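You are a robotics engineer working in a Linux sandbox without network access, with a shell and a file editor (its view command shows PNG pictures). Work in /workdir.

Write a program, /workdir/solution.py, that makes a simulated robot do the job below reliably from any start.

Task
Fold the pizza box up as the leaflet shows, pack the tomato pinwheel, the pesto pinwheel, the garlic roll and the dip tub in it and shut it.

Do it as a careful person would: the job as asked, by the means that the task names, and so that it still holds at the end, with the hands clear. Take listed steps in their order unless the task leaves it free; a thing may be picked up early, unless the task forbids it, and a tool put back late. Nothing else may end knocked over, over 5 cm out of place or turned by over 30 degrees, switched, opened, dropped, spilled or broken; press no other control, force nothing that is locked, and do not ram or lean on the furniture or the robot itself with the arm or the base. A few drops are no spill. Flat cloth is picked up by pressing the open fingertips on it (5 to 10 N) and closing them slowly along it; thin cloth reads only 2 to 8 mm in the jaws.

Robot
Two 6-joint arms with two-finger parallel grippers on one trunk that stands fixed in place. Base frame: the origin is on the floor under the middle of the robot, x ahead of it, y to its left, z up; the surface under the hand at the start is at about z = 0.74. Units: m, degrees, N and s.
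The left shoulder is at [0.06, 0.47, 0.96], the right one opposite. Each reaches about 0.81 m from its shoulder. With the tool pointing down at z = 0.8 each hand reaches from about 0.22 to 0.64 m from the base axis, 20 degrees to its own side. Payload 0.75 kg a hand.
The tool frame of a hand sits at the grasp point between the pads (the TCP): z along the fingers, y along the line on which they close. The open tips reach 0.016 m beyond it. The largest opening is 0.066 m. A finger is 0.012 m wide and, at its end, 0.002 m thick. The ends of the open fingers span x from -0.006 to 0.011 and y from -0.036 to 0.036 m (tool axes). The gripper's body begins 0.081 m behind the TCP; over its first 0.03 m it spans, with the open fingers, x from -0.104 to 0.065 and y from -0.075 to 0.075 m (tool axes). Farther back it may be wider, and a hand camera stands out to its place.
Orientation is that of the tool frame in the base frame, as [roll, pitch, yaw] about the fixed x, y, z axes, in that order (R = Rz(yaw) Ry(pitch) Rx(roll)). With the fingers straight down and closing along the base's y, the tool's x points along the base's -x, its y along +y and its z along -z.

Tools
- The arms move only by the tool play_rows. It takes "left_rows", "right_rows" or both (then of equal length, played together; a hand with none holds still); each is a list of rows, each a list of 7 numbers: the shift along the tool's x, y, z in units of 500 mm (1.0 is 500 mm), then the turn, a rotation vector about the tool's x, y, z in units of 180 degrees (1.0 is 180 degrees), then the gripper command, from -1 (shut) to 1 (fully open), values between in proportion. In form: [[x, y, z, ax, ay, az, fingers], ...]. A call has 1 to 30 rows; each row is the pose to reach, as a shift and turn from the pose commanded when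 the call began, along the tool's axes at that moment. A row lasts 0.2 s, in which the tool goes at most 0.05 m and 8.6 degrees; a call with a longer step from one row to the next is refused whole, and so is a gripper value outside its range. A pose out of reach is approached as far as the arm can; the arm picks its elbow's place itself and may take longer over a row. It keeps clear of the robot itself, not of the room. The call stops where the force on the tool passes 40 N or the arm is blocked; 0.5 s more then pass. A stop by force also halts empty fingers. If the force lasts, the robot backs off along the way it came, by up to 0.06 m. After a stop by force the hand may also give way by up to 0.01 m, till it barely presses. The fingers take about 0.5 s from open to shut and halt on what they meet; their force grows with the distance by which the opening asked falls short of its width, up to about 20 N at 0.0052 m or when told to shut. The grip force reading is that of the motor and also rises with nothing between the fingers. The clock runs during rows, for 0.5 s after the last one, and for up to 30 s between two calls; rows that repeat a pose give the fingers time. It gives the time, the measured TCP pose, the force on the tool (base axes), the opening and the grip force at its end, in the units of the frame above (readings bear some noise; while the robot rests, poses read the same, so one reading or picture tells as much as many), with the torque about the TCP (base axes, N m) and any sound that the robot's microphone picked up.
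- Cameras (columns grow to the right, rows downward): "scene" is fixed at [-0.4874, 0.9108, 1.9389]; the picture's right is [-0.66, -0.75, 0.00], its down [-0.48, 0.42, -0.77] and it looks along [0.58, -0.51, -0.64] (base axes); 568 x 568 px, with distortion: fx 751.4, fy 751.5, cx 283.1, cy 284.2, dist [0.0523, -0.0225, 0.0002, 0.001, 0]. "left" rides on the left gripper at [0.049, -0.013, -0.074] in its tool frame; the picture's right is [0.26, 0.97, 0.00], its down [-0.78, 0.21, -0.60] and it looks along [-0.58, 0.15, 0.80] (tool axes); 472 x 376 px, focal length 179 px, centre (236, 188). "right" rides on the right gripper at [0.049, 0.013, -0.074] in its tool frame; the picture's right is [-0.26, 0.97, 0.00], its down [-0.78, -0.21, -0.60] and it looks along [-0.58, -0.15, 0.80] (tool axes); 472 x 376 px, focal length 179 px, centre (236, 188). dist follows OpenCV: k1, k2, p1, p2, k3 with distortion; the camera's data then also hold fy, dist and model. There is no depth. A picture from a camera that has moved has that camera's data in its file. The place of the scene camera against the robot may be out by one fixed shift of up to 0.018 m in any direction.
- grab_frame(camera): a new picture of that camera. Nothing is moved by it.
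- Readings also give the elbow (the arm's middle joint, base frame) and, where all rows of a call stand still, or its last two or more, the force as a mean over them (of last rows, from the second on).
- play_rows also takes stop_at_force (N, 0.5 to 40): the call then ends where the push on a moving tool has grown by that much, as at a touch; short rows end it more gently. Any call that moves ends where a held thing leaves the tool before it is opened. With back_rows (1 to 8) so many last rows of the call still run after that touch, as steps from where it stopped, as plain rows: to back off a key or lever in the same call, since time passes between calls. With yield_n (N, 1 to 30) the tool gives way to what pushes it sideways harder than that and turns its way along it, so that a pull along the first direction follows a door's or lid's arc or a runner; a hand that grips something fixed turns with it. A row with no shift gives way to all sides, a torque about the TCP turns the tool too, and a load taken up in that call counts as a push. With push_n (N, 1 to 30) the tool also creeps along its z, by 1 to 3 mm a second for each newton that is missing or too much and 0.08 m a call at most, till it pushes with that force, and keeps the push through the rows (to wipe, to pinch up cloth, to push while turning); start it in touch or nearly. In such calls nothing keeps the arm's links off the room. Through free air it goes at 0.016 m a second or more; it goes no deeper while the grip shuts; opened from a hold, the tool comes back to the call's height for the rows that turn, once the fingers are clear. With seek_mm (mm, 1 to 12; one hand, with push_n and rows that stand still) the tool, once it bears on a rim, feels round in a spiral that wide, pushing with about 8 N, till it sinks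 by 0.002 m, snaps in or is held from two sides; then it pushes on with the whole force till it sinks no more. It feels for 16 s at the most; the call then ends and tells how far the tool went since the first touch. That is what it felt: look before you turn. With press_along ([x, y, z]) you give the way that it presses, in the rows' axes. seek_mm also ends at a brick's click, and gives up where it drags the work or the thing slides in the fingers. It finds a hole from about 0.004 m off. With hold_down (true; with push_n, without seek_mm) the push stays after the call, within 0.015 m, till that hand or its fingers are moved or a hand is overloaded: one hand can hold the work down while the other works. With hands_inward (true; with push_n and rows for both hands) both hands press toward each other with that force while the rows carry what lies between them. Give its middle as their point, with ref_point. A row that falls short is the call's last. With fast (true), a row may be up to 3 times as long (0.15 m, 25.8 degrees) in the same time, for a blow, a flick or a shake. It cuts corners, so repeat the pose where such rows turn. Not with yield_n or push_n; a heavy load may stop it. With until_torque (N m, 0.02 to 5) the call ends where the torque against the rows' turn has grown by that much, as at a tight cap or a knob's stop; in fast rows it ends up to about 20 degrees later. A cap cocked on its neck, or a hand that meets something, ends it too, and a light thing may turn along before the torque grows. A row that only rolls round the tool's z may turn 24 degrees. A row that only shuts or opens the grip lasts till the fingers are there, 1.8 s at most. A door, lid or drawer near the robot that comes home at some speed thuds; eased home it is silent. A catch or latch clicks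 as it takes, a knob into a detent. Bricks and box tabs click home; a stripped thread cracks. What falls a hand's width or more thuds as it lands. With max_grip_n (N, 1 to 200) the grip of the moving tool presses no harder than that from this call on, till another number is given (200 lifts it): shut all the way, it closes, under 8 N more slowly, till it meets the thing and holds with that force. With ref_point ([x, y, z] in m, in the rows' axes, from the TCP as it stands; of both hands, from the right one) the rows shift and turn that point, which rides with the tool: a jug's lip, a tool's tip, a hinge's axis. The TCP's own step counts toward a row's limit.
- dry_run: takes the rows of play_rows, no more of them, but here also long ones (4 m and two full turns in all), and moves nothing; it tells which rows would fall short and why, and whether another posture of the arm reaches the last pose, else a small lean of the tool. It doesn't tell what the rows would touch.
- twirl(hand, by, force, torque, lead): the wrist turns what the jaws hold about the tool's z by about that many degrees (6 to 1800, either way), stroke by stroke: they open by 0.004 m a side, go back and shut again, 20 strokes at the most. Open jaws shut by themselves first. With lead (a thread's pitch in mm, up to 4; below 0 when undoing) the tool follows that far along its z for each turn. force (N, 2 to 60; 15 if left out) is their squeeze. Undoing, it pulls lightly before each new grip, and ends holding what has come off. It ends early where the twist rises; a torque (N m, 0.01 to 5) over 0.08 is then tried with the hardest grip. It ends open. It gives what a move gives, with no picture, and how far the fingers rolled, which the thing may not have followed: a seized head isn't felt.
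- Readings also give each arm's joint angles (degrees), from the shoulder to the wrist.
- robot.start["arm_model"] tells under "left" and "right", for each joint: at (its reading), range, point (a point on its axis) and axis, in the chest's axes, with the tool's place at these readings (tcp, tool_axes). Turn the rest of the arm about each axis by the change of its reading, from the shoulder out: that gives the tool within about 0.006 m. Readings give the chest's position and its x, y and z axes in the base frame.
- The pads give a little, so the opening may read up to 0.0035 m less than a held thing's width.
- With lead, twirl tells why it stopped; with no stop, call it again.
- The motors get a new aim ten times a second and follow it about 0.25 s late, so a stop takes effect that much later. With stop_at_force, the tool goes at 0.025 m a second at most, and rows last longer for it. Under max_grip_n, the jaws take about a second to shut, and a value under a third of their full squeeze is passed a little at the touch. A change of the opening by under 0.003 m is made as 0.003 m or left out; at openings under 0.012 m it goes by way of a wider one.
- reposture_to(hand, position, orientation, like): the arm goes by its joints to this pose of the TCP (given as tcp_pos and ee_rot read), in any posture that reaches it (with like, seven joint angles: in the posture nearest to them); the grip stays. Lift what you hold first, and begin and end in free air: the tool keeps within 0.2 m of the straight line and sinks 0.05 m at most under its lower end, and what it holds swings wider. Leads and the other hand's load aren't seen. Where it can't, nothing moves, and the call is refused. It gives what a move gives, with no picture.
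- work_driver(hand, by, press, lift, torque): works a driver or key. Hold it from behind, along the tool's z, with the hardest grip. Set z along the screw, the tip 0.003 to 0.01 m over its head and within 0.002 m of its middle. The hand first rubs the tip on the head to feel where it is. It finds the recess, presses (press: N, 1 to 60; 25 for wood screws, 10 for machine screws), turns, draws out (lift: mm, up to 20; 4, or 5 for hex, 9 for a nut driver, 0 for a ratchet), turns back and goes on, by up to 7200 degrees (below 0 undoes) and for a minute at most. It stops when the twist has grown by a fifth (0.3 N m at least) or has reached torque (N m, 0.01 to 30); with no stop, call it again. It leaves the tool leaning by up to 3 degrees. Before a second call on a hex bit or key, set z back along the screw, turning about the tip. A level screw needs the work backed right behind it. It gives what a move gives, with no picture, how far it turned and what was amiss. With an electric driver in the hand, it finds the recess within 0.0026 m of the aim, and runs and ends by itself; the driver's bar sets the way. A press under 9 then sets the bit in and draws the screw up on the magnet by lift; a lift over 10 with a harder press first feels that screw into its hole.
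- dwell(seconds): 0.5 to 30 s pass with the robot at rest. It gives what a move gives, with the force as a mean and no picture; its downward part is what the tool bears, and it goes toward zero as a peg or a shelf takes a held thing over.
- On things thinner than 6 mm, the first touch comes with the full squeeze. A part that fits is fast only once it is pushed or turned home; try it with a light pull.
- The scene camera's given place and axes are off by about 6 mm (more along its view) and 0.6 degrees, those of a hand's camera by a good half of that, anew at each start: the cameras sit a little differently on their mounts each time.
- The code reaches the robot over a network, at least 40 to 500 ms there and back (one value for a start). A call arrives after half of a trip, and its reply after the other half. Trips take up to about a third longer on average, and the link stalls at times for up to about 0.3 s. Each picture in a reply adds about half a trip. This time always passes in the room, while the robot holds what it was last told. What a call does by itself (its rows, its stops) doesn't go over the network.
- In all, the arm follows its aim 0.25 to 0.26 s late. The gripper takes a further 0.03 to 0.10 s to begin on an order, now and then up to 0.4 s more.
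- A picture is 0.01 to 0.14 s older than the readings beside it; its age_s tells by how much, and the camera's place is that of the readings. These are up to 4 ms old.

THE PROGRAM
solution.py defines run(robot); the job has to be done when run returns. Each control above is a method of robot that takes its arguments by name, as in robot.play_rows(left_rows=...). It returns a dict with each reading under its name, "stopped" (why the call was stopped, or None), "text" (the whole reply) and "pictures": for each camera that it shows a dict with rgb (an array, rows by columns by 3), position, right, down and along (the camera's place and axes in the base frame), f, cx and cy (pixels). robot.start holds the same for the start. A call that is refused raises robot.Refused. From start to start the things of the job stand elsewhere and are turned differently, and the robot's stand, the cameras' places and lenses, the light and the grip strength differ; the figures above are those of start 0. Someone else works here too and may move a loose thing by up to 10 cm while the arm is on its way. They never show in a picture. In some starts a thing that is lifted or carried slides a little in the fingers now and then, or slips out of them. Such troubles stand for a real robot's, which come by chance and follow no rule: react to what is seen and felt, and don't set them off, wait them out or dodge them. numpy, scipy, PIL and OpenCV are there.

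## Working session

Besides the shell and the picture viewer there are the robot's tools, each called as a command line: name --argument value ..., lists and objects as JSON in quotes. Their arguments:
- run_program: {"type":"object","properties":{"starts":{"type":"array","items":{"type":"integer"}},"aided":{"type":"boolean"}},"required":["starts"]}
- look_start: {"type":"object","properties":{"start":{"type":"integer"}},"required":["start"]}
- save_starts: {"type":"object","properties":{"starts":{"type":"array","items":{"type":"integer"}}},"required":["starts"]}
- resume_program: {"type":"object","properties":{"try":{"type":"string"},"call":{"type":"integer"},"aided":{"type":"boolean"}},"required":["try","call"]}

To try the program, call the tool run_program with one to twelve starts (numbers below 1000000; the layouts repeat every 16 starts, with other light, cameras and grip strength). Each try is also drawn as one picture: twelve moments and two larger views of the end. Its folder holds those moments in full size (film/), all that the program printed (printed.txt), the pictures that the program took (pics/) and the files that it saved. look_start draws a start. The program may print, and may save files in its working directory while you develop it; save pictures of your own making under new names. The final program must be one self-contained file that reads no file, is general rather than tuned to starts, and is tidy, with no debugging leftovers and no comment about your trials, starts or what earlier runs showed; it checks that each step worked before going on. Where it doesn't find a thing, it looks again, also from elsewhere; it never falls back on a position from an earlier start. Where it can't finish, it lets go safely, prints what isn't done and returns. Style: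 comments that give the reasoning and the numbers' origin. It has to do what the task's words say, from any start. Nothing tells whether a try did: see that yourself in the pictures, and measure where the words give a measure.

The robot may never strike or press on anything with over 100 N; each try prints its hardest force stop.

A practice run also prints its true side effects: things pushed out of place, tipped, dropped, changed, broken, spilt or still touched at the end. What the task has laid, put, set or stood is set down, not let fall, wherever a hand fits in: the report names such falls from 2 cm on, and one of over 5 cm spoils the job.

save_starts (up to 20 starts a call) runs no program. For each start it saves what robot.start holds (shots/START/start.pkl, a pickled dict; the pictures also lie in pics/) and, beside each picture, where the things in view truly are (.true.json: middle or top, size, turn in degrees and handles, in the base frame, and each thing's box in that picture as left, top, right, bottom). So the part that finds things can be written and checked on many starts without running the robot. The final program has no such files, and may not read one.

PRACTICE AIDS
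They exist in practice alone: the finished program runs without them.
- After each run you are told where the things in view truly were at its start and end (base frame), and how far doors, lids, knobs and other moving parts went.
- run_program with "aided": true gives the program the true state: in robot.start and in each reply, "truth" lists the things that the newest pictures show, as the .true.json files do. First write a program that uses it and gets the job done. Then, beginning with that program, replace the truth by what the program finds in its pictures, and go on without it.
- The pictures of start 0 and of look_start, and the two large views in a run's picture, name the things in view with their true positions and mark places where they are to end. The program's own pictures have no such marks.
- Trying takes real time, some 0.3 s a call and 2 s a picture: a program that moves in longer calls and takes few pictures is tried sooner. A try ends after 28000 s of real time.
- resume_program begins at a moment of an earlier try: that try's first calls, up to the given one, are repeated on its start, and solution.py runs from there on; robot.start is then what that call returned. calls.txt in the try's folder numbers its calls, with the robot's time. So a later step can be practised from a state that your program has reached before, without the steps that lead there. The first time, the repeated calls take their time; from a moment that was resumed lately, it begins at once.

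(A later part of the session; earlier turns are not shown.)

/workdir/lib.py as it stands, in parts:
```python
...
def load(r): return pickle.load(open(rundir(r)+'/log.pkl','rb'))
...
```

```bash
cd /workdir; cat src/e_job.py
```

```text
# ---------------------------------------------------------------- folding

X, Y, NONE = vec(1, 0, 0), vec(0, 1, 0), np.zeros(3)
# Each hand leans away from its own shoulder; that adds reach and keeps the two hands apart.
AWAY = {"left": -Y, "right": Y}


def jaws(across, ramp, along, lean):
    """Tool axes that close along `across`, tips ahead by `ramp` that way and by `lean` toward `along`."""
    down = across * sin(ramp) - UP * cos(ramp)
    z, x = down * cos(lean) + along * sin(lean), down * sin(lean) - along * cos(lean)
    return np.array([x, np.cross(z, x), z]).T


def tip_drop(R):
    """How far the lowest corner of a fingertip (10 by 2 mm) hangs under its middle."""
    return 5 * abs(R[2, 0]) + 2 * abs(R[2, 1])


def kept(angle):
    """The angle that a crease springs back to: it keeps 55 % of a bend, and loses 63 degrees at most."""
    return max(0.0, 0.55 * angle - 4)


class Hook:
    """The flat inner face of one open finger, as a ramp under a flap's edge. All in the box frame."""

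    def __init__(self, hand, crease, out, lengths, ramp, along, lean):
        self.hand, self.crease, self.out, self.lengths = hand, vec(*crease, CARD / 2), out, np.atleast_1d(lengths)
        self.R = jaws(-out, ramp, along, lean)
        self.middle = (-out * cos(ramp) + UP * sin(ramp)) * OPEN / 2
        # The inner face itself slopes by 4 degrees.
        self.slope = 86 - ramp

    def at(self, out, up, push=NONE):
        p = self.crease + self.out * out
        p[2] = max(up, tip_drop(self.R) + 2.5)
        return p + self.middle, self.R, OPEN, push

    def bending(self, angles, force, depth=13):
        """The pose that holds the flap at these angles, one a crease, the tip `depth` past its edge."""
        slopes = np.cumsum(angles)
        angle, face = slopes[-1], max(slopes[-1], self.slope)
        out = self.lengths @ cos(slopes) + CARD / 2 * sin(angle) - depth * cos(face)
        up = self.lengths @ sin(slopes) + CARD / 2 * (1 - cos(angle)) - depth * sin(face)
        return self.at(out, up, (UP * cos(angle) - self.out * sin(angle)) * force)

    def path(self, start, end, force=0.0, count=8):
        return [self.bending(a, force * min(1, a / 70)) for a in np.linspace(start, end, count)]


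class Job(Rig):
    # ---- moves in the box frame

    def world(self, point):
        B, c = self.est.box()
        return (c + B @ point[0], B @ point[1]) + tuple(point[2:3]) + tuple(B @ f for f in point[3:])

    def go(self, hand, point, rest=0):
        self.arm[hand].relax()
        self.travel(hand, *self.world(point)[:3], rest=rest)

    def slide(self, step, rest=0, **paths):
        self.move(step=step, rest=rest, **{h: [self.world(p) for p in path] for h, path in paths.items()})

    def here(self, hand, measured=False):
        B, c = self.est.box()
        p, R = self.arm[hand].pose() if measured else self.arm[hand].aim()
        return B.T @ (p - c), B.T @ R

    def lift(self, hand, by=60):
        arm = self.arm[hand]
        p, R = arm.aim()
        arm.trim = np.zeros(6)
        self.move(step=12, **{hand: [(p, R, arm.gap, NONE), (p + UP * 10, R), (p + UP * by, R)]})

    def stance(self, hand, paths, avoid=()):
        """Of some paths in the box frame, the one with most room for the hand's body and a well bent wrist."""
        arm, other = self.arm[hand], self.arm[OTHER[hand]]
        swept = [balls(other.hand, other.goal, other.gap)]
        swept += [balls(other.hand, other.joints_for(*self.world(p)[:2]), p[2]) for p in avoid]
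        swept, best, self.shape = np.concatenate(swept), None, self.est.panels()
        for path in paths:
            points = [self.world(p)[:3] for p in path]
            if not all(arm.reaches(p, R) for p, R, _ in points):
                continue
            joints = np.array([arm.joints_for(p, R) for p, R, _ in points])
            if abs(np.diff(joints, axis=0)).max(initial=0) > 60:
                continue
            terms = []
            for q, (_, _, gap) in zip(joints, points):
                b = balls(hand, q, gap)
                terms.append([apart(b, swept), *self.distances(b[8:]).values(), 3 * (q[4] - 12), 5 * (69 - q[1]),
                              2 * (q[2] - 20), 130 - abs(q[3]), 2 * (168 - abs(q[5]))])
            terms = np.min(terms, 0)
            score = -np.exp(-terms / 12).sum()
            if best is None or score > best[0]:
                best = score, path, terms
        if best is None:
            raise Trouble(f"the {hand} hand can't reach the box")
        say('stance', hand, best[1][0][0], best[1][0][1][:, 2] * 100, best[2])
        return best[1]

    def hold(self, hand, spots, avoid=(), force=15):
        """Pin the card to the table with shut fingertips, out of the way of the other hand's path."""
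        B, c = self.est.box()
        points = []
        for x, y in spots:
            away = B.T @ (c - SHOULDER[hand]) + [x, y, 0]
            for swerve, lean, roll in product((-60, -30, 0, 30, 60), (15, 27, 39, 50), (-90, -45, 0, 45, 90)):
                R = tool(atan2(away[1], away[0]) + swerve, lean, roll)
                points.append([(vec(x, y, CARD + tip_drop(R)), R, 0)])
        p, R, _ = self.stance(hand, points, avoid)[0]
        self.go(hand, (p + UP * 20, R, 0))
        self.slide(6, **{hand: [(p, R), (p, R, 0, -UP * force)]})

    def survey(self, *names):
        return [self.est.update(self.look(name)) for name in names or ("scene", "left", "right")]

    # ---- steps

    def drag(self, x, y, yaw):
        B, c = self.est.box()
        Q, to = Rz(yaw) @ B.T, vec(x, y, c[2])
        spots = {"left": (vec(-10, 50, 4), tool(-55, 25), 4), "right": (vec(30, -200, 4), tool(35, 10), 8)}
        paths = {}
        for hand, (p, R, force) in spots.items():
            p = c + B @ p
            self.travel(hand, p + UP * 30, R, 0)
            paths[hand] = (p, to + Q @ (p - c), R, force)
        self.move(step=6, **{h: [(p, R), (p, R, 0, -UP * f)] for h, (p, _, R, f) in paths.items()})
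        rows = np.ceil(max(norm(b - a) for a, b, _, _ in paths.values()) / 6)
        tracks = {}
        for hand, (a, b, R, f) in paths.items():
            push = f * (0.5 * unit(b - a) - UP)
            tracks[hand] = [(self.arm[hand].joints_for(c + (to - c) * k + Rz(wrap(yaw - atan2(B[1, 0], B[0, 0])) * k) @ (a - c), R), 0, push)
                            for k in np.arange(1, rows + 1) / rows]
        self.play(tracks)
        self.est.x[BOX_AT:BOX_AT + 2], self.est.x[BOX_AT + 3] = (x, y), yaw
        self.est.shaken(8, 4)
        self.move(step=12, **{h: [(b, R, 0, NONE), (b + UP * 80, R, OPEN)] for h, (_, b, R, _) in paths.items()})

    def get_under(self, hook, depth=14):
        """The flap is in the air: straddle its edge from above, then slide one finger beneath it."""
        n = hook.lengths.sum()
        self.slide(8, **{hook.hand: [hook.at(n + 14, 30), hook.at(n + 8, 0), hook.at(n - depth, 0)]})

    def sweep(self, hook, name, start, end, force):
        hand = hook.hand
        self.slide(5, **{hand: hook.path(start, end, force, 16)})
        if end < 150: self.settle(hand)
        where(self, hand, 'swept'); say(truth(), self.room(hand, self.arm[hand].q, 66))
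        self.arm[hand].trim = np.zeros(6)
        self.slide(8, **{hand: hook.path(end, kept(end) - 12)})
        self.est.expect(name, kept(end), 8)
        self.lift(hand, 50)

    def far_side(self):
        hook = Hook("left", (81.5, 50), X, 50, 30, -Y, 45)
        self.go("left", hook.at(66, 55))
        R = jaws(X, -10, Y, 20)
        self.go("right", (vec(-124, -30, 30), R, 0))
        self.slide(4, right=[(vec(-124, -30, 4), R), (vec(-124, -30, -3), R, 0, -1.5 * UP)])
        say('seesaw', truth())
        self.get_under(hook); say('under', truth())
        self.slide(2, right=[(vec(-124, -30, 8), R, 0, NONE)])
        self.lift("right", 40); say('let go', truth())
        self.hold("right", [(15, -15), (10, -35), (0, 0)], hook.path(20, 140))
        self.est.expect("far", 18, 8)
        self.est.shaken(5, 2)
        say(self.survey()); cmp(self)
        self.sweep(hook, "far", 20, 140, 3.5)
        self.lift("right")

    def wall_pose(self, name, y, angle, lean, hand, up=30):
        s = 1 if name == "far" else -1
        return vec(s * (81.5 + up * cos(angle)), y, CARD / 2 + up * sin(angle)), jaws(-s * X, 90 - angle, AWAY[hand], lean)

    def grip_wall(self, hand, name, y, lean):
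        angle = self.est.angles()[name]
        p, R = self.wall_pose(name, y, angle, lean, hand)
        above = self.wall_pose(name, y, angle, lean, hand, 72)[0]
        self.go(hand, (above, R, 36))
        self.slide(8, rest=3, **{hand: [(p, R, 36), (p, R, 0)]})
        where(self, hand, 'gripped')

    def carry(self, hand, x, y, yaw):
        """Slide the gripped box over the table."""
        point, push = self.here(hand), self.arm[hand].push
        self.slide(7, **{hand: [point + (0, NONE)]})
        self.est.x[BOX_AT:BOX_AT + 2], self.est.x[BOX_AT + 3] = (x, y), yaw
        self.est.shaken(4, 3)
        self.slide(7, **{hand: [point, point + (0, push)]})

    def pitch(self, hand, about, by, push=NONE):
        """Turn the gripped box about the line y = about on the table; the front rises for by > 0."""
        (p, R), pivot = self.here(hand), vec(0, about, 0)
        self.slide(4, **{hand: [(pivot + Rx(a) @ (p - pivot), Rx(a) @ R, 0, push) for a in np.linspace(0, by, 2 + int(abs(by) / 7))[1:]]})

    def let_go(self, hand):
        p, R = self.here(hand)
        self.slide(8, **{hand: [(p, R, 0, NONE), (p, R, 26), (p + UP * 50, R)]})

    def grip_front(self, x=0, lean=25):
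        p, R = vec(x, 83, 32), jaws(Y, 0, X, lean)
        self.go("left", (p + 42 * UP, R, 40))
        self.slide(8, rest=3, left=[(p, R, 40), (p, R, 0)])
        where(self, "left", 'gripped')

    def near_side(self):
        self.grip_wall("left", "far", 35, 35)
        self.carry("left", 418, -35, 8)
        hook = Hook("right", (-81.5, -35), -X, 50, 30, Y, 0)
        self.go("right", hook.at(66, 55))
        say(self.survey()); cmp(self)
        self.pitch("left", -340, 6); say('rocked', truth())
        self.get_under(hook); say('under', truth())
        self.pitch("left", -340, -6)
        self.let_go("left"); say('let go', truth())
        self.hold("left", [(-15, 20), (-10, 40), (0, 0), (10, 20)], hook.path(20, 140))
        self.est.expect("near", 18, 8)
        self.est.shaken(5, 2)
        say(self.survey()); cmp(self)
        self.sweep(hook, "near", 20, 140, 3.5)

    def ear(self, hand, side, end):
        """Pinch the ear from above and turn it about its crease; the grip keeps the soft side upright."""
        name, s, e = f"{side} {end} ear", (1 if side == "far" else -1), (1 if end == "front" else -1)
        now = self.est.angles()

        def grip(wall, angle, flip, lean, gap=0, out=0):
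            R, t = fold({side: wall, name: angle})[name]
            z, y = -s * X * cos(lean) + e * Y * sin(lean), flip * UP
            axes = fold({side: 87, name: angle})[name][0] @ np.array([np.cross(y, z), y, z]).T
            return R @ vec(s * (116 + out), e * 115, CARD / 2) + t, axes, gap

        def path(flip, lean):
            turned = [grip(85, a, flip, lean) for a in np.linspace(now[name], 156, 11)]
            return [grip(now[side], now[name], flip, lean, 34, out) for out in (34, 0)] + turned

        points = self.stance(hand, [path(*way) for way in product((1, -1), (-16, -8, 0, 8, 16))])
        self.go(hand, points[0])
        self.slide(8, rest=3, **{hand: [points[1], points[1][:2] + (0,)]})
        where(self, hand, 'gripped'); say(truth(side, name))
        self.slide(12, rest=1, **{hand: points[2:]})
        where(self, hand, 'turned'); say(truth(side, name))
        p, R, _ = points[-5]
        self.slide(12, **{hand: points[-2:-6:-1] + [(p, R, 30), (p + UP * 40, R)]})
        self.est.expect(name, kept(156), 8)

    def squeeze_ear(self, hand, side):
        """Crease a back ear flat against its side. Unless it rests square, the back wall jams under it."""
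        name, s = side + " back ear", (1 if side == "far" else -1)
        now = self.est.angles()

        def straddle(angle, lean, outer, up=35, gap=None):
            wall, R = self.wall_pose(side, -89.3 - 38 * cos(angle), now[side] if angle < 100 else 86, lean, hand, up)
            inner = 38 * sin(max(angle, 90)) + CARD / 2
            inward = R[:, 1] * np.sign(-s * R[0, 1])
            return wall + inward * (inner - outer) / 2, R, inner + outer if gap is None else gap

        def path(lean):
            arc = [straddle(a, lean, outer) for a, outer in ((90, 10), (110, 9), (130, 7), (150, 5))]
            first = now[name] - 20
            return [straddle(first, lean, 10, 68), straddle(first, lean, 10), *arc, straddle(172, lean, 2, gap=0)]

        points = self.stance(hand, [path(lean) for lean in (5, 15, 25)])
        self.go(hand, points[0])
        self.slide(9, rest=5, **{hand: points[1:]})
        where(self, hand, 'squeezed'); say(truth(side, name))
        self.slide(12, **{hand: points[-2::-1]})
        self.est.expect(name, kept(172), 4); say(truth(side, name))

    def upright(self, hand, name, to, force):
        """Turn the gripped side about its crease and bear down on it."""
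        s, (p, R) = (1 if name == "far" else -1), self.here(hand)
        now = atan2(-R[2, 2], -s * R[0, 2])
        Q, pivot = Ry(-s * (to - now)), vec(s * 81.5, 0, CARD / 2)
        self.slide(4, **{hand: [(pivot + Q @ (p - pivot), Q @ R, 0, -UP * force)]})
        self.est.expect(name, to, 3)

    def front_lift(self):
        hook = Hook("left", (FX, 86.5), Y, vec(50, 7.1, 48.4), 35, X, 0)
        self.upright("right", "far", 90, 0)
        self.go("left", hook.at(122, 60))
        say(self.survey()); cmp(self)
        self.pitch("right", -340, 4.5); say('rocked', truth())
        self.get_under(hook); say('under', truth())
        self.pitch("right", -340, -4.5)
        self.upright("right", "far", 90, 10); say('down', truth())

    def front_raise(self):
        hook = Hook("left", (FX, 86.5), Y, vec(50, 7.1, 48.4), 35, X, 0)
        for part in (np.linspace(10, 30, 3), np.linspace(40, 60, 3), np.linspace(70, 90, 3)):
            self.slide(6, left=[hook.bending((a, 5, 5), min(1.5, a / 20)) for a in part])
            where(self, 'left', 'raised'); say(truth('front', 'top', 'inner'))
        self.slide(8, left=[hook.bending((a, 0, 0), 0) for a in (85, 70, 55, 40)] + [hook.at(150, 90)])
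        self.est.expect("front", kept(90), 8)
        say(self.survey()); cmp(self)

    def front_over(self):
        self.lift("left", 50)
        self.carry("right", 385, -85, 15)
        say(self.survey()); cmp(self)
        R = jaws(-Y, 35, X, 0)
        back = (Y * cos(35) - UP * sin(35)) * OPEN / 2
        now = self.est.angles()["front"]
        first = lead(now, 0, 0, 0)[0]
        self.slide(8, left=[(first + back + vec(0, 45, 60), R, OPEN), (first + back + vec(0, 35, 15), R, OPEN), (first + back + vec(0, 25, 0), R, OPEN)])
        path = []
        for angles in ((60, 4, 4, 1), (75, 5, 5, 1.5), (91, 8, 8, 2), (91, 25, 12, 3), (91, 45, 13, 3), (91, 62, 14, 3)):
            p, push = lead(*angles, 9)
            path.append((p + back, R, OPEN, push))
        self.slide(5, left=path)
        where(self, 'left', 'over'); say(truth())

    def front_roll(self):
        outer, path = vec(FX, 88, 15), []
        for top, inner in ((76, 14), (88, 16), (92, 30), (92, 45), (92, 60), (85, 78), (80, 95)):
            p, push = lead(90, top, inner, 4, 9)
            d = p - outer
            R = jaws(-Y, np.clip(atan2(d[2], -d[1]), 0, 38), X, 0)
            path.append((outer + R[:, 1] * (d @ R[:, 1]) / 2, R, min(OPEN, abs(d @ R[:, 1])) * (inner < 85), push * UP - 2 * Y))
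        self.slide(8, left=path, rest=4)
        where(self, 'left', 'pinched'); say(truth())
        p, R = self.here("left")
        self.slide(3, rest=2, left=[(p, Rx(-9) @ R, 0, NONE), (p, Rx(-9) @ R), (p, Rx(3) @ R)])
        self.slide(8, left=[(p, R, 30), (p + UP * 55, R)])
        for name, angle in (("front", 89.5), ("top", 80), ("inner", 99), ("near", 89), ("far front ear", 90), ("near front ear", 90)):
            self.est.expect(name, angle, 0.5)
        p, R = vec(0, 82, 53), jaws(X, 0, -Y, 15)
        self.go("left", (p + 15 * UP, R, 0))
        self.slide(4, rest=3, left=[(p, R), (p, R, 0, -24 * UP)])
        self.lift("left"); say(truth())

    def float_lid(self):
        """Crease the back a little, so that it keeps the lid a finger's height off the table."""
        hook = Hook("right", (0, -86.5), -Y, vec(50.1, 162.4, 41.3), 35, X, 15)
        self.go("right", hook.at(270, 65))
        say(self.survey()); cmp(self)
        self.pitch("left", 88, -7); say('rocked', truth('back', 'lid', 'flap'))
        self.get_under(hook); say('under', truth('back', 'lid', 'flap'))
        self.pitch("left", 88, 7, -5 * UP)
        self.slide(10, right=[hook.bending((a, min(a, 9), 1), 0.5) for a in np.linspace(6, 37, 5)]); say('up', truth('back', 'lid', 'flap'))
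        self.slide(12, right=[hook.bending((a, 0, 0), 0) for a in np.linspace(38, 6, 5)] + [hook.at(275, 20), hook.at(275, 80)])
        self.let_go("left"); say('floats', truth('back', 'lid', 'flap'))
        self.est.expect("back", 9, 4)
        self.est.shaken(4, 2)

    def lid_flap(self, name, end, hand="right"):
        s = {"far wing": 1, "near wing": -1, "flap": 0}[name]
        if s:
            along = AWAY[hand]
            y = -220 - 5 * along[1]
            hooks = [Hook(hand, (s * 77.3, y), s * X, 40.7, 30, along, lean) for lean in (-15, 0, 15, 30, 40, 50)]
            spots = [(-s * x, y + along[1] * dy) for x in (20, 40, 55) for dy in (5, 20, 35)]
        else:
            hooks = [Hook(hand, (0, -299), -Y, 41.3, 30, X, lean) for lean in (-30, -15, 0, 15, 30)]
            spots = [(0, -170), (0, -190), (0, -210)]
        paths = [[h.at(56, 55), h.at(48, 0)] + h.path(30, end, 0, 4) for h in hooks]
        best = self.stance(hand, paths)
        hook = hooks[[p is best for p in paths].index(True)]
        self.go(hand, hook.at(56, 65))
        say(self.survey()); cmp(self)
        self.get_under(hook, 10); say('under', truth('back', name))
        self.hold(OTHER[hand], spots, hook.path(20, end)); say('held', truth('back', name))
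        pin = self.here(OTHER[hand])
        for a, b in ((22, 100), (100, 135), (135, end)):
            path = hook.path(a, b, 4.5, 8)
            self.slide(5, **{hand: path, OTHER[hand]: [pin + (0, -15 * UP - 0.7 * p[3] * [1, 1, 0]) for p in path]})
            self.settle(hand, most=8, tries=1)
            where(self, hand, 'settled'); say(truth(name))
        self.arm[hand].trim = np.zeros(6)
        self.slide(8, **{hand: hook.path(end, kept(end) - 12), OTHER[hand]: [pin + (0, -15 * UP)]})
        self.est.expect(name, kept(end), 8)
        self.lift(hand, 50)
        self.lift(OTHER[hand])
        self.est.shaken(5, 2)
        self.est.expect("back", 8, 4)

    def pack_one(self, at, slot):
        arm, (B, c) = self.arm["left"], self.est.box()
        to = c + B @ vec(*slot, CARD)
        away = at - SHOULDER["left"]
        for lean in (0, 6, 12, 18, 24, 30):
            R, Q = tool(atan2(away[1], away[0]), lean), B @ tool(-45, lean)
            if all(arm.reaches(p, A) and arm.joints_for(p, A)[2] > 48 for p, A in ((at, R), (to + UP * 70, Q))):
                break
        low = UP * (5 + tip_drop(R))
        self.travel("left", at + low + 60 * UP, R, OPEN, rest=1)
        self.look("left")
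        at[:2] = np.array(_ST['truth'][_ST['food']]['centre'][:2]) * 1000
        self.move(step=8, left=[(at + low + 45 * UP, R), (at + low, R, OPEN)], rest=1)
        self.play({"left": [(arm.goal, 0)] * 4}, max_grip_n=4)
        say('gripped', lean, arm.width, self.reply["left_grip_force"], arm.pose()[0] - arm.aim()[0])
        high = c[2] + 72 + low[2]
        self.move(step=14, left=[(vec(*at[:2], high), R), (vec(*to[:2], high), Q)])
        self.move(step=7, left=[(to + low, Q)], rest=1)
        say('down', arm.width, arm.pose()[0] - arm.aim()[0], arm.force)
        gap = min(OPEN, arm.width + 9)
        self.play({"left": [(arm.goal, gap)] * 2})
        self.move(step=10, left=[(to + low - Q[:, 2] * 45, Q), (vec(*to[:2], high), Q)], options={"max_grip_n": 200})

    def on_lid(self, back, lid, reach, force, lean=45):
        """Both open fingertips on the lid's outside, `reach` from its hinge."""
        R, t = fold({"back": back, "lid": lid})["lid"]
        A = jaws(X, 0, Y, lean)
        return R @ vec(0, -136.6 - reach, -5 * abs(R[:, 2] @ A[:, 0])) + t, A, 50, R[:, 2] * force

    def shut(self):
        T = lambda: say(truth('back', 'lid', 'flap', 'far wing', 'near wing', 'far back ear', 'far'))
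        R = jaws(X, 0, Y, 45)
        low = tip_drop(R) + 2.5
        self.go("right", (vec(0, -325, 60), R, 50))
        say(self.survey()); cmp(self)
        self.slide(8, right=[(vec(0, -315, low), R), (vec(0, -290, low), R)]); T()
        self.slide(12, right=[self.on_lid(a, min(a - 5, 10), 148, 0.6) for a in np.linspace(10, 60, 6)]); T()
        self.slide(12, right=[self.on_lid(a, 10, d, 0.8) for a, d in ((70, 135), (80, 118), (91, 100))]); T()
        self.slide(8, right=[self.on_lid(91, a, 100 - a / 3, 1.3, 45 - a / 6) for a in (25, 40, 55)]); T()
        p, R = self.here("left")
        self.slide(8, left=[(p, R, 0, NONE), (p, R, 16), (p - R[:, 2] * 80, R)]); T()
        self.slide(8, right=[self.on_lid(91, 66, 78, 1.5, 35)]); T()
        self.est.expect("back", 90, 1); self.est.expect("lid", 66, 4); self.est.shaken(3, 2)

    def on_corner(self, lid, flap, force=0.0, up=0):
        """One fingertip on the lid near its front edge, the other on the flap's outside."""
        panels = fold({"back": 90, "lid": lid, "flap": flap})
        (R, t), (Q, s) = panels["lid"], panels["flap"]
        upper, lower = R @ vec(0, -262, -1) + t, Q @ vec(0, -323, -1) + s
        d = upper - lower
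        return (upper + lower) / 2 + UP * up, jaws(-Y, atan2(d[2], -d[1]), X, 0), norm(d), Q[:, 2] * force

    def tuck(self):
        T = lambda: say(truth('back', 'lid', 'flap', 'far wing', 'near wing'))
        p, R, gap, _ = self.on_corner(68, 45)
        self.go("left", (p + vec(0, 10, 35), R, gap))
        say(self.survey()); cmp(self)
        self.slide(6, left=[self.on_corner(69, 45)]); T()
        R = jaws(X, 0, Y, 30)
        self.lift("right", 20)
        self.slide(12, right=[(vec(0, -115, 90), R), (vec(0, -110, 32), R), (vec(0, -92.5, 32), R)]); T()
        for lid, flap in ((70, 85), (71, 112), (80, 112)):
            point = self.on_corner(lid, flap, 4)
            self.slide(3, rest=2, left=[point], right=[(vec(0, -92.5, 32), R, 50, 4 * Y)]); T()
            where(self, 'left'); where(self, 'right'); self.look("scene")
        p, Q, gap, _ = point
        self.slide(6, left=[(p + vec(0, 8, 8), Q, gap, NONE), (p + UP * 50, Q)], right=[(vec(0, -92.5, 32), R, 50, NONE)]); T()
        self.look("scene")

    def press(self):
        T = lambda: say(truth('back', 'lid', 'flap', 'far wing', 'near wing'))
        R = jaws(X, 0, -Y, 20)
        self.go("left", (vec(0, 55, 110), R, 50))
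        self.slide(5, rest=2, left=[(vec(0, 55, 55), R, 50, -3 * UP)]); T(); where(self, 'left')
        self.lift("left"); self.lift("right"); T()
        self.travel("left", *PARK["left"], OPEN); self.travel("right", *PARK["right"], OPEN)
        for k in range(3):
            self.robot.dwell(seconds=10); self.look("scene"); T()


FX = 42


def lead(front, top, inner, force, depth=14):
    """Where the leading fingertip bears on the inner wall, and the push there."""
    R, t = fold({"front": front, "top": top, "inner": inner})["inner"]
    return R @ vec(FX, 192 - depth, -1.5) + t, R[:, 2] * force
```

```bash
cd /workdir; cat src/dev.py src/xc.py src/x2.py src/x3.py off.py lib.py; ls runs; cat runs/038*/log.txt; ls runs/038*
```

```text
# ---- dev helpers
import pickle, base64, time, traceback, zlib
np.set_printoptions(precision=1, suppress=True, linewidth=220)
_LOG=[]; _TXT=open('log.txt','w'); _ST={'calls':0,'truth':{}, 'ck':{}}
SHORT={'right side':'near','left side':'far','right front ear':'near front ear','left front ear':'far front ear','right back ear':'near back ear','left back ear':'far back ear','front wall':'front','wall top':'top','inner wall':'inner','back wall':'back','lid':'lid','lid flap':'flap','right lid wing':'near wing','left lid wing':'far wing'}
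def say(*a):
    print(f"[{_ST['calls']}]",*[round(float(x),1) if isinstance(x,(float,np.floating)) else {k:round(float(v)) for k,v in x.items()} if isinstance(x,dict) else x for x in a],file=_TXT,flush=True)
class Spy:
    def __init__(s,r):
        s.r=r; s.start=r.start; s.Refused=r.Refused; s.note(r.start)
    def note(s,d):
        for t in d.get('truth',[]) or []:
            n=t['name'].replace('pizza box ',''); t=dict(t); t['call']=_ST['calls']; _ST['truth'][SHORT.get(n,n)]=t
    def __getattr__(s,n):
        def f(**k):
            d=getattr(s.r,n)(**k); _ST['calls']+=1; s.note(d)
            if n=='play_rows': _ST['rows']=len(k.get('left_rows') or k.get('right_rows'))
            e={a:b for a,b in d.items() if a not in('pictures','text')}; e['fn']=n; e['call']=_ST['calls']
            e['pictures']={c:{a:b for a,b in p.items() if a!='rgb'} for c,p in d.get('pictures',{}).items()}
            rig=_ST.get('rig')
            if rig: e['x']=rig.est.x.copy(); e['arm']={h:(a.goal.copy(),a.way.copy(),a.sent,a.q.copy()) for h,a in rig.arm.items()}
            if n=='grab_frame' and rig: e['C']=rig.est.C.astype(np.float64); e['jpg']=cv2.imencode('.png',d['pictures'][k['camera']]['rgb'])[1]
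            _LOG.append(e)
            ex=[l for l in d.get('text','').split('\n') if not l.startswith(('left','right','time','chest','taken'))]
            ex=[l for l in ex if not l.startswith('stops so far')]
            if d.get('stopped') or any(ex): say('   !!',n,d.get('stopped'),ex)
            return d
        return f
def truth(*names):
    T=_ST['truth']; o=[]
    for n in names or [k for k in NAMES if k in T]:
        if n in T and 'now' in T[n]:
            if names or abs(T[n]['now'])>.5: o.append(f"{n}={T[n]['now']:.0f}"+('' if _ST['calls']-T[n]['call']<3 else '(old)'))
    b=T.get('pizza box')
    if b: o.append(f"box {np.array(b['centre'])*1000} {wrap(b['yaw']+180)} tilt {b.get('tilt')}"+('' if _ST['calls']-b['call']<3 else '(old)'))
    return ' '.join(o)
def checkpoint(rig,name):
    r=rig.robot; rig.robot=None
    _ST['ck'][name]=(_ST['calls'],pickle.dumps(rig.state() if hasattr(rig,'state') else {k:v for k,v in vars(rig).items() if k not in('arm','est','robot','reply','shape')}|{'arm':{h:{k:v for k,v in vars(a).items() if k!='est'} for h,a in rig.arm.items()},'est':vars(rig.est)})); rig.robot=r
    say('== checkpoint',name,'call',_ST['calls'],'t',rig.reply.get('time'))
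def restore(rig):
    if RESUME is None: return False
    _ST['calls']=RESUME[0]; S=pickle.loads(zlib.decompress(base64.b64decode(RESUME[1])))
    vars(rig.est).update(S.pop('est'))
    for h,a in S.pop('arm').items(): vars(rig.arm[h]).update(a)
    vars(rig).update(S); rig.reply=rig.robot.start; return True
def dump():
    pickle.dump(_LOG,open('log.pkl','wb')); pickle.dump(_ST['ck'],open('ck.pkl','wb'))
def where(rig,h,tag=''):
    B,c=rig.est.box(); a=rig.arm[h]; p=B.T@(a.pose()[0]-c); g=B.T@(a.aim()[0]-c)
    say(tag,h,'tip',p,'off',p-g,'F',B.T@a.force,'w',a.width,'rows',_ST.get('rows'))
def run(robot):
    try: main(Spy(robot))
    except Exception: say('\n'.join(l for l in traceback.format_exc().split('\n') if not l.strip().startswith(('~','^')))[-900:]); print('CRASH')
    finally: dump()
def stages(rig,*steps):
    restore(rig); on=RESUME is None or RESUME[2] not in [n for n,_ in steps]
    for n,f in steps:
        if on: f(); checkpoint(rig,n)
        elif n==RESUME[2]: on=True
def calib(rig):
    b=_ST['truth']['pizza box']; e=rig.est
    e.x[BOX_AT:BOX_AT+2]=np.array(b['centre'][:2])*1000; e.x[BOX_AT+3]=wrap(b['yaw']+180)
    for h in HANDS: rig.anchor(h,*PARK[h])
    say('scene',e.update(rig.look('scene')))
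    for h,s in(('right',-1),('left',1)):
        for y,x,z,az,lean,roll in [(110,-30,130,55,0,0),(60,-70,90,20,25,-40),(60,30,90,90,25,40),(0,-40,70,50,35,60),(20,40,70,50,35,-60),(100,-90,60,45,5,70),(90,60,60,45,15,-50)]:
            B,c=e.box(); p=c+B@vec(x,y*s-(40 if s<0 else 0),z); R=tool(-s*az,lean,roll*s)
            try: rig.travel(h,p,R,66,rest=1)
            except Trouble as t: say(t); continue
            e.update(rig.look(h))
        rig.travel(h,*PARK[h],66)
def cmp(rig):
    e=rig.est; T=_ST['truth']; b=T['pizza box']; A=e.angles()
    d=e.x[BOX_AT:BOX_AT+4][[0,1,3]]; t=np.r_[np.array(b['centre'][:2])*1000,wrap(b['yaw']+180)]
    say('   est',d,'err',d-t,' '.join(f"{n}={A[n]:.0f}/{T[n]['now']:.0f}" for n in NAMES if n in T and 'now' in T[n] and max(abs(A[n]),abs(T[n]['now']))>2))
def main(robot):
    j=_ST['rig']=Job(robot); e=j.est
    def drag():
        j.drag(352,-32,8); say(j.survey()); cmp(j)
    def far(): j.far_side(); say(j.survey()); cmp(j)
    def near(): j.near_side(); say(j.survey()); cmp(j)
    def back():
        j.lift('left'); j.grip_wall('left','far',45,45); j.carry('left',395,-40,3)
        for s in ('near','far'):
            say(j.survey()); cmp(j)
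            j.ear('right',s,'back'); j.squeeze_ear('right',s)
        j.carry('left',395,-35,10); j.let_go('left'); say(j.survey()); cmp(j)
    def fore():
        j.travel('left',*PARK['left'],66); j.grip_wall('right','far',-40,45)
        for s in ('near','far'):
            say(j.survey()); cmp(j)
            j.ear('left',s,'front')
        j.carry('right',410,-120,15); say(j.survey()); cmp(j)
    def floats():
        j.carry('right',420,-30,0); j.let_go('right'); j.travel('right',*PARK['right'],66)
        say(j.survey()); cmp(j)
        j.grip_front(); j.carry('left',438,55,-3); j.float_lid()
    def nw(): j.lid_flap('near wing',172,'left'); j.travel('left',*PARK['left'],66); say(truth())
    def fw():
        j.travel('right',*PARK['right'],66); say(j.survey()); cmp(j)
        j.grip_front(); j.carry('left',425,55,-12); j.let_go('left')
        j.lid_flap('far wing',172); j.travel('right',*PARK['right'],66); say(truth())
    def fl(): j.lid_flap('flap',178); say(truth())
    S=(('dragged',drag),('far',far),('near',near),('back',back),('fore',fore),('lift',j.front_lift),('raise',j.front_raise),('over',j.front_over),('roll',j.front_roll),('floats',floats),('nw',nw),('fw',fw),('flap',fl))
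    stages(j,*S[:[n for n,_ in S].index(UNTIL)+1])
UNTIL='flap'
def main(robot):
    j=_ST['rig']=Job(robot)
    def pack():
        j.travel('right',*PARK['right'],66); j.travel('left',*PARK['left'],66); say(j.survey()); cmp(j)
        T=_ST['truth']
        for n,slot in (('dip tub',(32,-34)),('garlic roll',(-32,-34)),('pesto pinwheel',(32,30)),('tomato pinwheel',(-32,30))):
            t=T[n]; _ST['food']=n; j.pack_one(vec(t['centre'][0]*1000,t['centre'][1]*1000,752),slot)
            say(j.survey('scene','left')); cmp(j); B,c=j.est.box(); say(n,B.T@(np.array(T[n]['centre'])*1000-c),T[n]['tilt'])
    def moved():
        j.grip_wall('left','far',45,45); j.carry('left',395,-35,5)
    stages(j,('flap',lambda:j.lid_flap('flap',130)),('packed',pack),('moved',moved),('shut',j.shut),('tuck',j.tuck),('press',j.press))
from lib import *
def say(*a): pass
def truth(*a): return ''
def where(*a): pass
def cmp(*a): pass
def clr(*a): pass
import lib
lib.say,lib.truth,lib.where,lib.cmp=say,truth,where,cmp
class FakeRobot:
    start={'time':0}
    for h in HANDS:
        start[h+'_tcp_pos']=PARK[h][0]/1000; start[h+'_ee_rot']=Rotation.from_matrix(PARK[h][1]).as_euler('xyz',degrees=True); start[h+'_force']=[0,0,0]; start[h+'_grip_width']=.066
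class Dry(Job):
    quiet=False; worst=(99,'')
    def __init__(s,x,y,yaw,**ang):
        super().__init__(FakeRobot()); s.est.x[BOX_AT:BOX_AT+2]=x,y; s.est.x[BOX_AT+3]=yaw; s.reply={}
        for k,v in ang.items(): s.est.expect(k.replace('_',' '),v,1)
    def survey(s,*a,**k): return []
    def settle(s,*a,**k): pass
    def play(s,tracks,**o):
        import inspect
        st=[f.function for f in inspect.stack()[1:7]]; st=[f for f in st if f not in('move','slide','travel','go','<lambda>')][:2]
        s.shape=s.est.panels()
        for h,t in tracks.items():
            a=s.arm[h]; Q=np.array([r[0] for r in t]); rs=[s.room(h,r[0],r[1]) for r in t]
            m={k:round(min(r[k] for r in rs)) for k in rs[0]}
            bb=min(body(s,h,r[0],r[1]) for r in t)
            warn=[f'{k}={v}' for k,v in m.items() if k not in('box','table') and v<15]+[f'body-box={bb:.0f}']*int(bb<10)+[f'q1={Q[:,1].max():.0f}']*int(Q[:,1].max()>66)+[f'q2={Q[:,2].min():.0f}']*int(Q[:,2].min()<35)+[f'q3={abs(Q[:,3]).max():.0f}']*int(abs(Q[:,3]).max()>120)+[f'q4={Q[:,4].min():.0f}']*int(Q[:,4].min()<20)+[f'q5={abs(Q[:,5]).max():.0f}']*int(abs(Q[:,5]).max()>155)
            s.worst=min(s.worst,(min([v for k,v in m.items() if k not in('box','table')]+[bb+5,3*(Q[:,4].min()-12),5*(69-Q[:,1].max()),2*(Q[:,2].min()-20),135-abs(Q[:,3]).max(),2*(170-abs(Q[:,5]).max())]),h[0]+' '+st[0]+' '+' '.join(warn)))
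            if s.quiet<2 and (warn or not s.quiet): print(h[0],'<'.join(st),len(t),np.round(Q[-1]).astype(int),'arm',m['arm'],*warn)
            a.goal=a.q=Q[-1]; a.gap=t[-1][1]; a.width=a.gap
def body(s,h,q,gap):
    b=balls(h,q,gap)[8:]; p,r=b[:,:3],b[:,3]
    return min((p[:,2]-r-740).min(),min((np.linalg.norm((p-t)@R-np.clip((p-t)@R,*PANEL_BLOCK[n]),axis=1)-r).min() for n,(R,t) in s.shape.items()))
def show(j,h,pt):
    p,R,gap=j.world(pt)[:3]; q=inverse(h,p-R@TIP,R); j.shape=j.est.panels()
    if q is None: return 'out of reach'
    return f"{np.round(q).astype(int)} "+' '.join(f'{k}={v:.0f}' for k,v in j.room(h,q,gap).items() if v<60)+f' body={body(j,h,q,gap):.0f}'

def scan(f,poses,most=10,**ang):
    out=[]
    for pose in poses:
        j=Dry(*pose[:3],**ang); j.quiet=2
        try: f(j,*pose[3:]); out.append((round(j.worst[0]),pose,j.worst[1]))
        except Trouble as t: pass
    for o in sorted(out,reverse=True)[:most]: print(*o)
import glob,pickle,sys,json
_g=glob
for _f in sorted(_g.glob('/workdir/src/[a-y]_*.py')): exec(compile(open(_f).read(),_f,'exec'))
from mont import mont
np.set_printoptions(precision=1, suppress=True, linewidth=220)
def rundir(r): return sorted(_g.glob(f'/workdir/runs/{r}*'))[0]
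def load(r): return pickle.load(open(rundir(r)+'/log.pkl','rb'))
def camof(e):
    (name,p),=e['pictures'].items(); p=dict(p); p['rgb']=cv2.imdecode(e['jpg'],1)
    est=Estimate(); est.x=e['x'].copy(); est.C=e['C'].copy()
    return est,est.place(Camera(name,p,e['arm'][name][3] if name in HANDS else None))
002_start13
003_start12
003_start13
003_start2
004_start13
004_start5
005_start13
006_start13
007_start13
008_start13
009_start13
010_start13
011_start13
012_start13
013_start13
014_start13
015_start13
016_start13
017_start13
018_start13
019_start13
020_start13
021_start13
022_start13
023_start13
024_start13
025_start13
026_start13
027_start13
028_start13
029_start13
030_start13
031_start13
032_start13
033_start13
034_start13
035_start13
036_start13
037_start13
038_start13
[242] stance right [   0.  -326.4   71.5] [  0.   50.  -86.6] [ 26.4  33.3 117.3 164.2 362.2  16.1  41.5 232.2 206.1  56.8 270. ]
[246] [(77, 87), (71, 81), (113, 115)]
[246]    est [425.1  57.  -13.3] err [ 2.1 -1.  -0.3] top=80/79 inner=99/100 back=5/6 far=87/89 far back ear=90/85 far wing=91/95 near=89/89 near back ear=93/93 near wing=96/94
[247] under back=6 flap=1 box [423.  58. 741.] -13.0 tilt 0
[247] stance left [   0.  -170.     5.3] [ 30.8 -33.4 -89.1] [ 31.9  45.8 114.2 203.6 192.2  21.3  87.1  42.1  64.  129.2 325.3]
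[249] held back=6 flap=11 box [423.  58. 751.] -13.0 tilt 6
[251] settled right tip [  -2.  -265.2   45.8] off [-2.   1.7 -0.3] F [-5.  -7.   3.5] w 66.1 rows 2
[251] flap=98 box [422.  60. 751.] -13.0 tilt 6
[252] settled right tip [   0.6 -251.7   39.5] off [ 0.6 -0.3  0.4] F [-3.8 -6.   5.7] w 66.1 rows 9
[252] flap=131 box [422.  60. 751.] -13.0 tilt 6
[253] settled right tip [   0.5 -254.    40.2] off [ 0.5 -0.6 -0.4] F [ 3.3  1.9 -3.4] w 66.1 rows 9
[253] flap=126 box [422.  60. 751.] -13.0 tilt 6
[256] == checkpoint flap call 256 t 566.4
[261] [(100, 104), (9, 16), (23, 28)]
[261]    est [424.7  59.2 -13.3] err [ 1.7 -0.8 -0.3] front=89/90 top=80/79 inner=99/100 back=7/7 flap=71/71 far=87/89 far front ear=90/90 far back ear=90/85 far wing=91/95 near=89/89 near back ear=93/93 near wing=96/94
[265] gripped 12 46.6 6.4 [-0.4 -0.8 -2. ]
[267] down 46.4 [-2.5 -0.6 -1.3] [-4.8  4.7  5.8]
[271] [(89, 94), (49, 59)]
[271]    est [424.7  59.2 -13.3] err [ 1.7 -0.8 -0.3] front=89/90 top=80/79 inner=99/100 back=7/7 flap=70/71 far=87/89 far front ear=90/90 far back ear=90/85 far wing=91/95 near=89/89 near back ear=93/93 near wing=96/94
[271] dip tub [ 30.7 -37.1  18.4] 0
[275] gripped 0 42.1 1.4 [-1.1  4.1 -2.8]
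[277] down 42.1 [-1.   0.5 -1.8] [ 2.7 -2.2  2.7]
[281] [(83, 100), (59, 69)]
[281]    est [424.6  59.1 -13.3] err [ 1.6 -0.9 -0.3] front=89/90 top=80/79 inner=99/100 back=7/7 flap=70/71 far=87/89 far front ear=90/90 far back ear=90/85 far wing=91/95 near=89/89 near back ear=93/91 near wing=96/94
[281] garlic roll [-30.9 -37.2  18.4] 0
[285] gripped 0 52.0 3.0 [-0.8  2.  -2.5]
[287] down 52.0 [-0.5  0.7 -2. ] [ 0.5 -1.4  1.2]
[291] [(86, 104), (7, 11)]
[291]    est [424.8  59.2 -13.3] err [-0.2 -1.8 -0.3] front=89/90 top=80/79 inner=99/100 back=7/7 flap=70/71 far=87/89 far front ear=90/90 far back ear=90/85 far wing=91/95 near=89/89 near back ear=93/91 near wing=96/94
[291] pesto pinwheel [33.6 28.3 15.4] 0
[295] gripped 0 52.4 3.4 [-0.2  2.8 -3.1]
[297] down 52.4 [-0.6  0.4 -1.9] [ 0.4 -1.7  2. ]
[301] [(85, 96), (55, 57)]
[301]    est [424.7  59.3 -13.3] err [ 1.7 -1.7 -0.3] front=89/90 top=80/79 inner=99/100 back=7/7 flap=70/71 far=87/89 far front ear=90/90 far back ear=90/85 far wing=92/95 near=89/89 near front ear=90/90 near back ear=93/91 near wing=96/94
[301] tomato pinwheel [-32.8  26.9  15.4] 0
[301] == checkpoint packed call 301 t 660.5
[303] gripped left tip [83.4 43.4 33.3] off [ 0.3 -1.6  1.9] F [-10.8   1.3   6.9] w 2.0 rows 12
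[305] == checkpoint moved call 305 t 672.5
[309] [(86, 93), (14, 21), (48, 91)]
[309]    est [395.9 -27.    3.8] err [ 1.9  2.  -0.2] front=89/90 top=80/80 inner=99/100 back=6/6 flap=71/71 far=87/89 far front ear=90/90 far back ear=90/85 far wing=91/95 near=89/89 near front ear=90/90 near back ear=93/91 near wing=96/94
[310] back=6(old) lid=-2 flap=71 far wing=95 near wing=94 far back ear=85 far=89 box [395. -26. 742.] 4.0 tilt 0
[311] back=6(old) lid=13 flap=71 far wing=95 near wing=94 far back ear=87 far=89 box [394. -27. 742.] 4.0 tilt 0
[312] back=90 lid=11 flap=71 far wing=95 near wing=94 far back ear=90 far=89 box [394. -27. 742.] 4.0 tilt 0
[313] back=90 lid=57 flap=71 far wing=95 near wing=94 far back ear=90 far=89 box [394. -28. 742.] 4.0 tilt 0
[314] back=90 lid=57 flap=56 far wing=95 near wing=94 far back ear=90 far=89 box [393. -27. 741.] 4.0 tilt 0
[315] back=90 lid=68 flap=56 far wing=95 near wing=94 far back ear=90 far=89 box [393. -27. 741.] 4.0 tilt 0
[315] == checkpoint shut call 315 t 695.8
[319] [(12, 26), (0, 53), (0, 2)]
[319]    est [396.5 -26.3   4.2] err [ 28.5  -4.3 -20.8] front=89/90 top=80/80 inner=99/100 back=90/86 lid=66/70 flap=70/56 far=87/89 far front ear=90/90 far back ear=90/89 far wing=91/95 near=89/89 near front ear=90/90 near back ear=93/89 near wing=96/94
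[320] back=86 lid=75 flap=64 far wing=95 near wing=94 box [368. -25. 741.] 25.0 tilt 0
[322] back=86 lid=75 flap=65 far wing=95(old) near wing=94 box [366. -24. 741.] 23.0 tilt 0
[323] back=86 lid=80 flap=66 far wing=95(old) near wing=94 box [347. -26. 741.] 7.0 tilt 0
[323]  left tip [ 1.3 52.2 92.6] off [ 1.3 -2.3  1. ] F [ 6.4 -7.5 -0.7] w 50.9 rows 12
[323]  right tip [ -1.5 -89.3  32.3] off [-1.5  3.2  0.4] F [-2.  -5.1  2.3] w 49.9 rows 12
[325] back=86 lid=80 flap=75 far wing=95(old) near wing=94 box [350. -29. 741.] 4.0 tilt 0
[325]  left tip [ 6.4 52.  92.7] off [6.4 2.2 5.1] F [5.5 2.  3. ] w 40.9 rows 9
[325]  right tip [  2.  -93.9  31.7] off [ 2.  -1.4 -0.3] F [-1.  -8.1  2.4] w 49.9 rows 9
[327] back=86 lid=81 flap=74 far wing=95(old) near wing=93 box [353. -32. 741.] 4.0 tilt 0
[327]  left tip [10.7 50.3 95.9] off [10.7 -3.4 30.1] F [-0.1 13.  19.8] w 40.1 rows 11
[327]  right tip [  3.9 -97.4  30.6] off [ 3.9 -4.9 -1.4] F [ -0.7 -12.1   2.2] w 49.9 rows 11
[329] back=86 lid=69 flap=72 far wing=95(old) near wing=93 box [351. -29. 741.] 5.0 tilt 0
[330] == checkpoint tuck call 330 t 720.8
[332] back=88 lid=90 flap=4 far wing=95(old) near wing=93 box [354. -28. 741.] 3.0 tilt 0
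[332]  left tip [-0.5 55.5 58.6] off [-0.5  0.5  3.6] F [-0.5  2.1 13.6] w 50.6 rows 15
[334] back=85 lid=72 flap=26 far wing=95(old) near wing=93 box [355. -25. 741.] 4.0 tilt 0
[338] back=51 lid=53 flap=28 far wing=94 near wing=93 box [355. -25. 741.] 5.0 tilt 0
[340] back=51 lid=53 flap=28 far wing=94 near wing=93 box [355. -25. 741.] 5.0 tilt 0
[342] back=51 lid=53 flap=28 far wing=94 near wing=93 box [355. -25. 741.] 5.0 tilt 0
[342] == checkpoint press call 342 t 740.1
calls.txt
ck.pkl
film
film.png
log.pkl
log.txt
pics
printed.txt
solution.py
```

View /workdir/runs/038_start13/film.png

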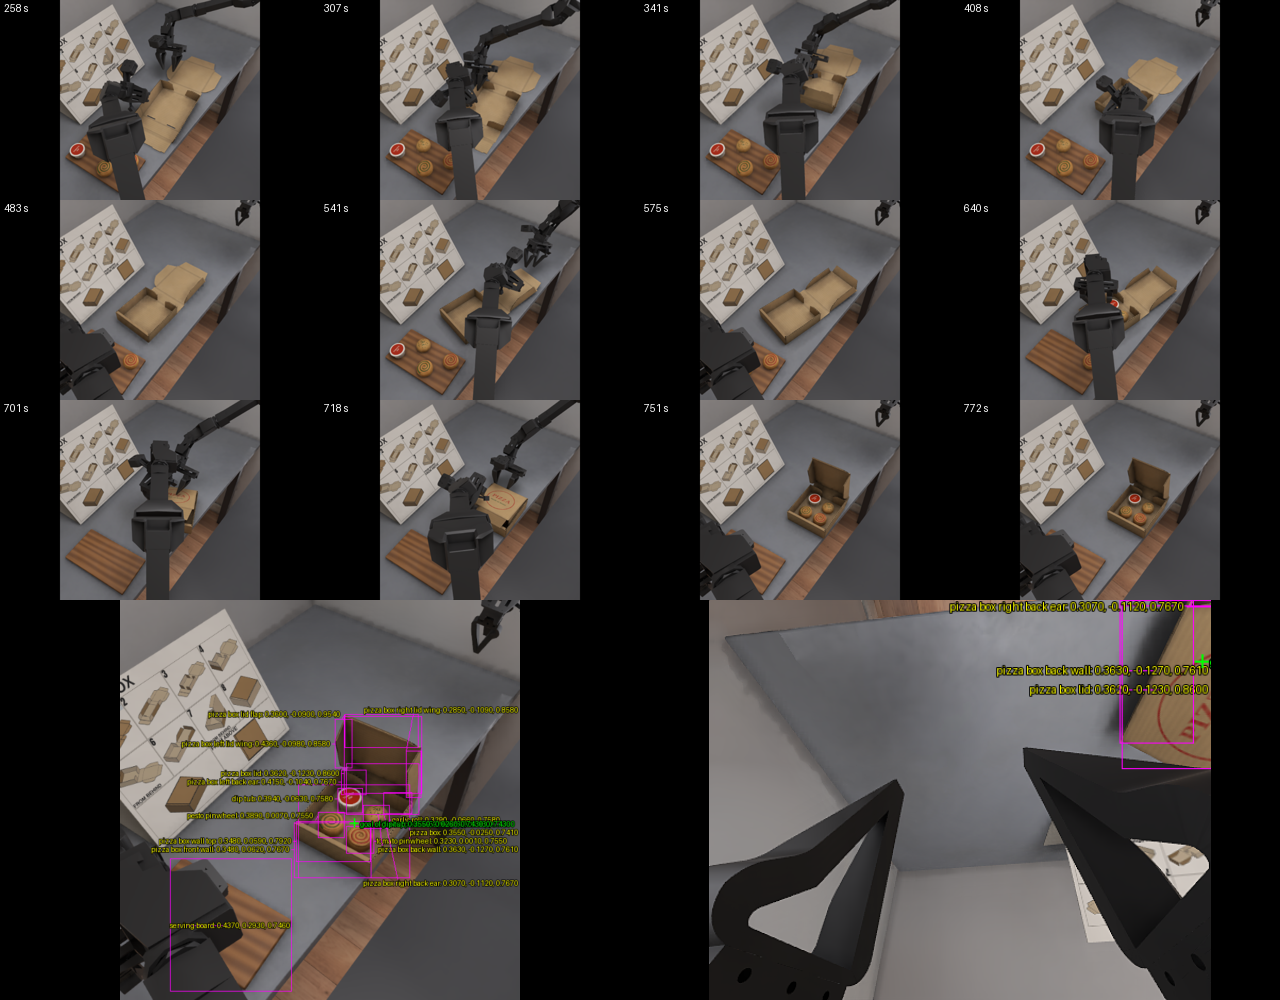

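```bash
cd /workdir; python3 -c "
import json
d=json.load(open(sorted(__import__('glob').glob('shots/13/pics/*scene*.true.json'))[0]))
for t in (d if isinstance(d,list) else d.get('things',d)): print(t)
" | cut -c1-420; ls runs/038_start13/pics | tail -12
```

```text
{'name': 'pizza box', 'centre': [0.416, -0.017, 0.741], 'size': [0.163, 0.173, 0.003], 'yaw': -172.0, 'tilt': 0, 'foot_top_z': [0.74, 0.743], 'box': [215, 247, 371, 372]}
{'name': 'tomato pinwheel', 'centre': [0.354, 0.251, 0.764], 'size': [0.054, 0.054, 0.024], 'yaw': -53.0, 'tilt': 0, 'foot_top_z': [0.752, 0.776], 'box': [178, 436, 224, 476]}
{'name': 'pizza box inside', 'top': [0.416, -0.019, 0.743], 'size': [0.136, 0.136], 'yaw': -172.0}
{'name': 'pesto pinwheel', 'centre': [0.406, 0.321, 0.764], 'size': [0.054, 0.054, 0.024], 'yaw': 77.0, 'tilt': 0, 'foot_top_z': [0.752, 0.776]}
{'name': 'garlic roll', 'centre': [0.473, 0.264, 0.767], 'size': [0.051, 0.051, 0.03], 'yaw': -83.0, 'tilt': 0, 'foot_top_z': [0.752, 0.782], 'box': [102, 393, 144, 434]}
{'name': 'dip tub', 'centre': [0.523, 0.335, 0.767], 'size': [0.051, 0.051, 0.03], 'yaw': -83.0, 'tilt': 0, 'foot_top_z': [0.752, 0.781]}
{'name': 'serving board', 'centre': [0.437, 0.293, 0.746], 'size': [0.136, 0.25, 0.012], 'yaw': -83.0, 'tilt': 0, 'foot_top_z': [0.74, 0.752], 'box': [59, 367, 243, 552]}
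{'name': 'pizza box right side', 'centre': [0.31, -0.032, 0.741], 'moves': 'turns', 'axis': [-0.15, 0.99, 0.0], 'pivot': [0.335, -0.029, 0.741], 'now': 0.0, 'shut_open': [90.0, 0.0], 'box': [317, 287, 401, 387]}
{'name': 'pizza box right front ear', 'centre': [0.294, 0.079, 0.741], 'handles': [[0.295, 0.102, 0.741]], 'moves': 'turns', 'axis': [0.99, 0.15, 0.0], 'pivot': [0.297, 0.05, 0.741], 'now': -0.0, 'shut_open': [90.0, 0.0], 'box': [298, 371, 350, 418]}
{'name': 'pizza box right back ear', 'centre': [0.327, -0.142, 0.741], 'handles': [[0.334, -0.163, 0.741]], 'moves': 'turns', 'axis': [-0.99, -0.15, 0.0], 'pivot': [0.322, -0.115, 0.741], 'now': 0.0, 'shut_open': [90.0, 0.0], 'box': [371, 263, 410, 299]}
{'name': 'pizza box front wall', 'centre': [0.399, 0.094, 0.741], 'moves': 'turns', 'axis': [0.99, 0.15, 0.0], 'pivot': [0.403, 0.069, 0.741], 'now': -0.0, 'shut_open': [90.0, 0.0], 'box': [194, 325, 317, 402]}
{'name': 'pizza box back wall', 'centre': [0.432, -0.127, 0.741], 'moves': 'turns', 'axis': [-0.99, -0.15, 0.0], 'pivot': [0.428, -0.103, 0.741], 'now': -0.0, 'shut_open': [90.0, 0.0], 'box': [276, 227, 384, 286]}
{'name': 'pizza box wall top', 'centre': [0.395, 0.122, 0.741], 'moves': 'turns', 'axis': [0.99, 0.15, 0.0], 'pivot': [0.396, 0.118, 0.741], 'now': -0.0, 'shut_open': [90.0, 0.0], 'box': [194, 351, 297, 404]}
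{'name': 'pizza box inner wall', 'centre': [0.391, 0.149, 0.741], 'handles': [[0.389, 0.166, 0.741]], 'moves': 'turns', 'axis': [0.99, 0.15, 0.0], 'pivot': [0.395, 0.125, 0.741], 'now': 0.0, 'shut_open': [90.0, 0.0], 'box': [176, 355, 294, 433]}
{'name': 'pizza box right lid wing', 'centre': [0.353, -0.25, 0.741], 'handles': [[0.34, -0.264, 0.741]], 'moves': 'turns', 'axis': [-0.15, 0.99, 0.0], 'pivot': [0.371, -0.244, 0.741], 'now': 0.0, 'shut_open': [90.0, 0.0], 'box': [383, 201, 441, 262]}
{'name': 'pizza box left side', 'centre': [0.521, -0.001, 0.741], 'moves': 'turns', 'axis': [0.15, -0.99, 0.0], 'pivot': [0.496, -0.005, 0.741], 'now': 0.0, 'shut_open': [90.0, 0.0], 'box': [187, 237, 274, 323]}
377_scene.json
377_scene.png
379_scene.json
379_scene.png
381_scene.json
381_scene.png
389_scene.json
389_scene.png
391_scene.json
391_scene.png
393_scene.json
393_scene.png
```

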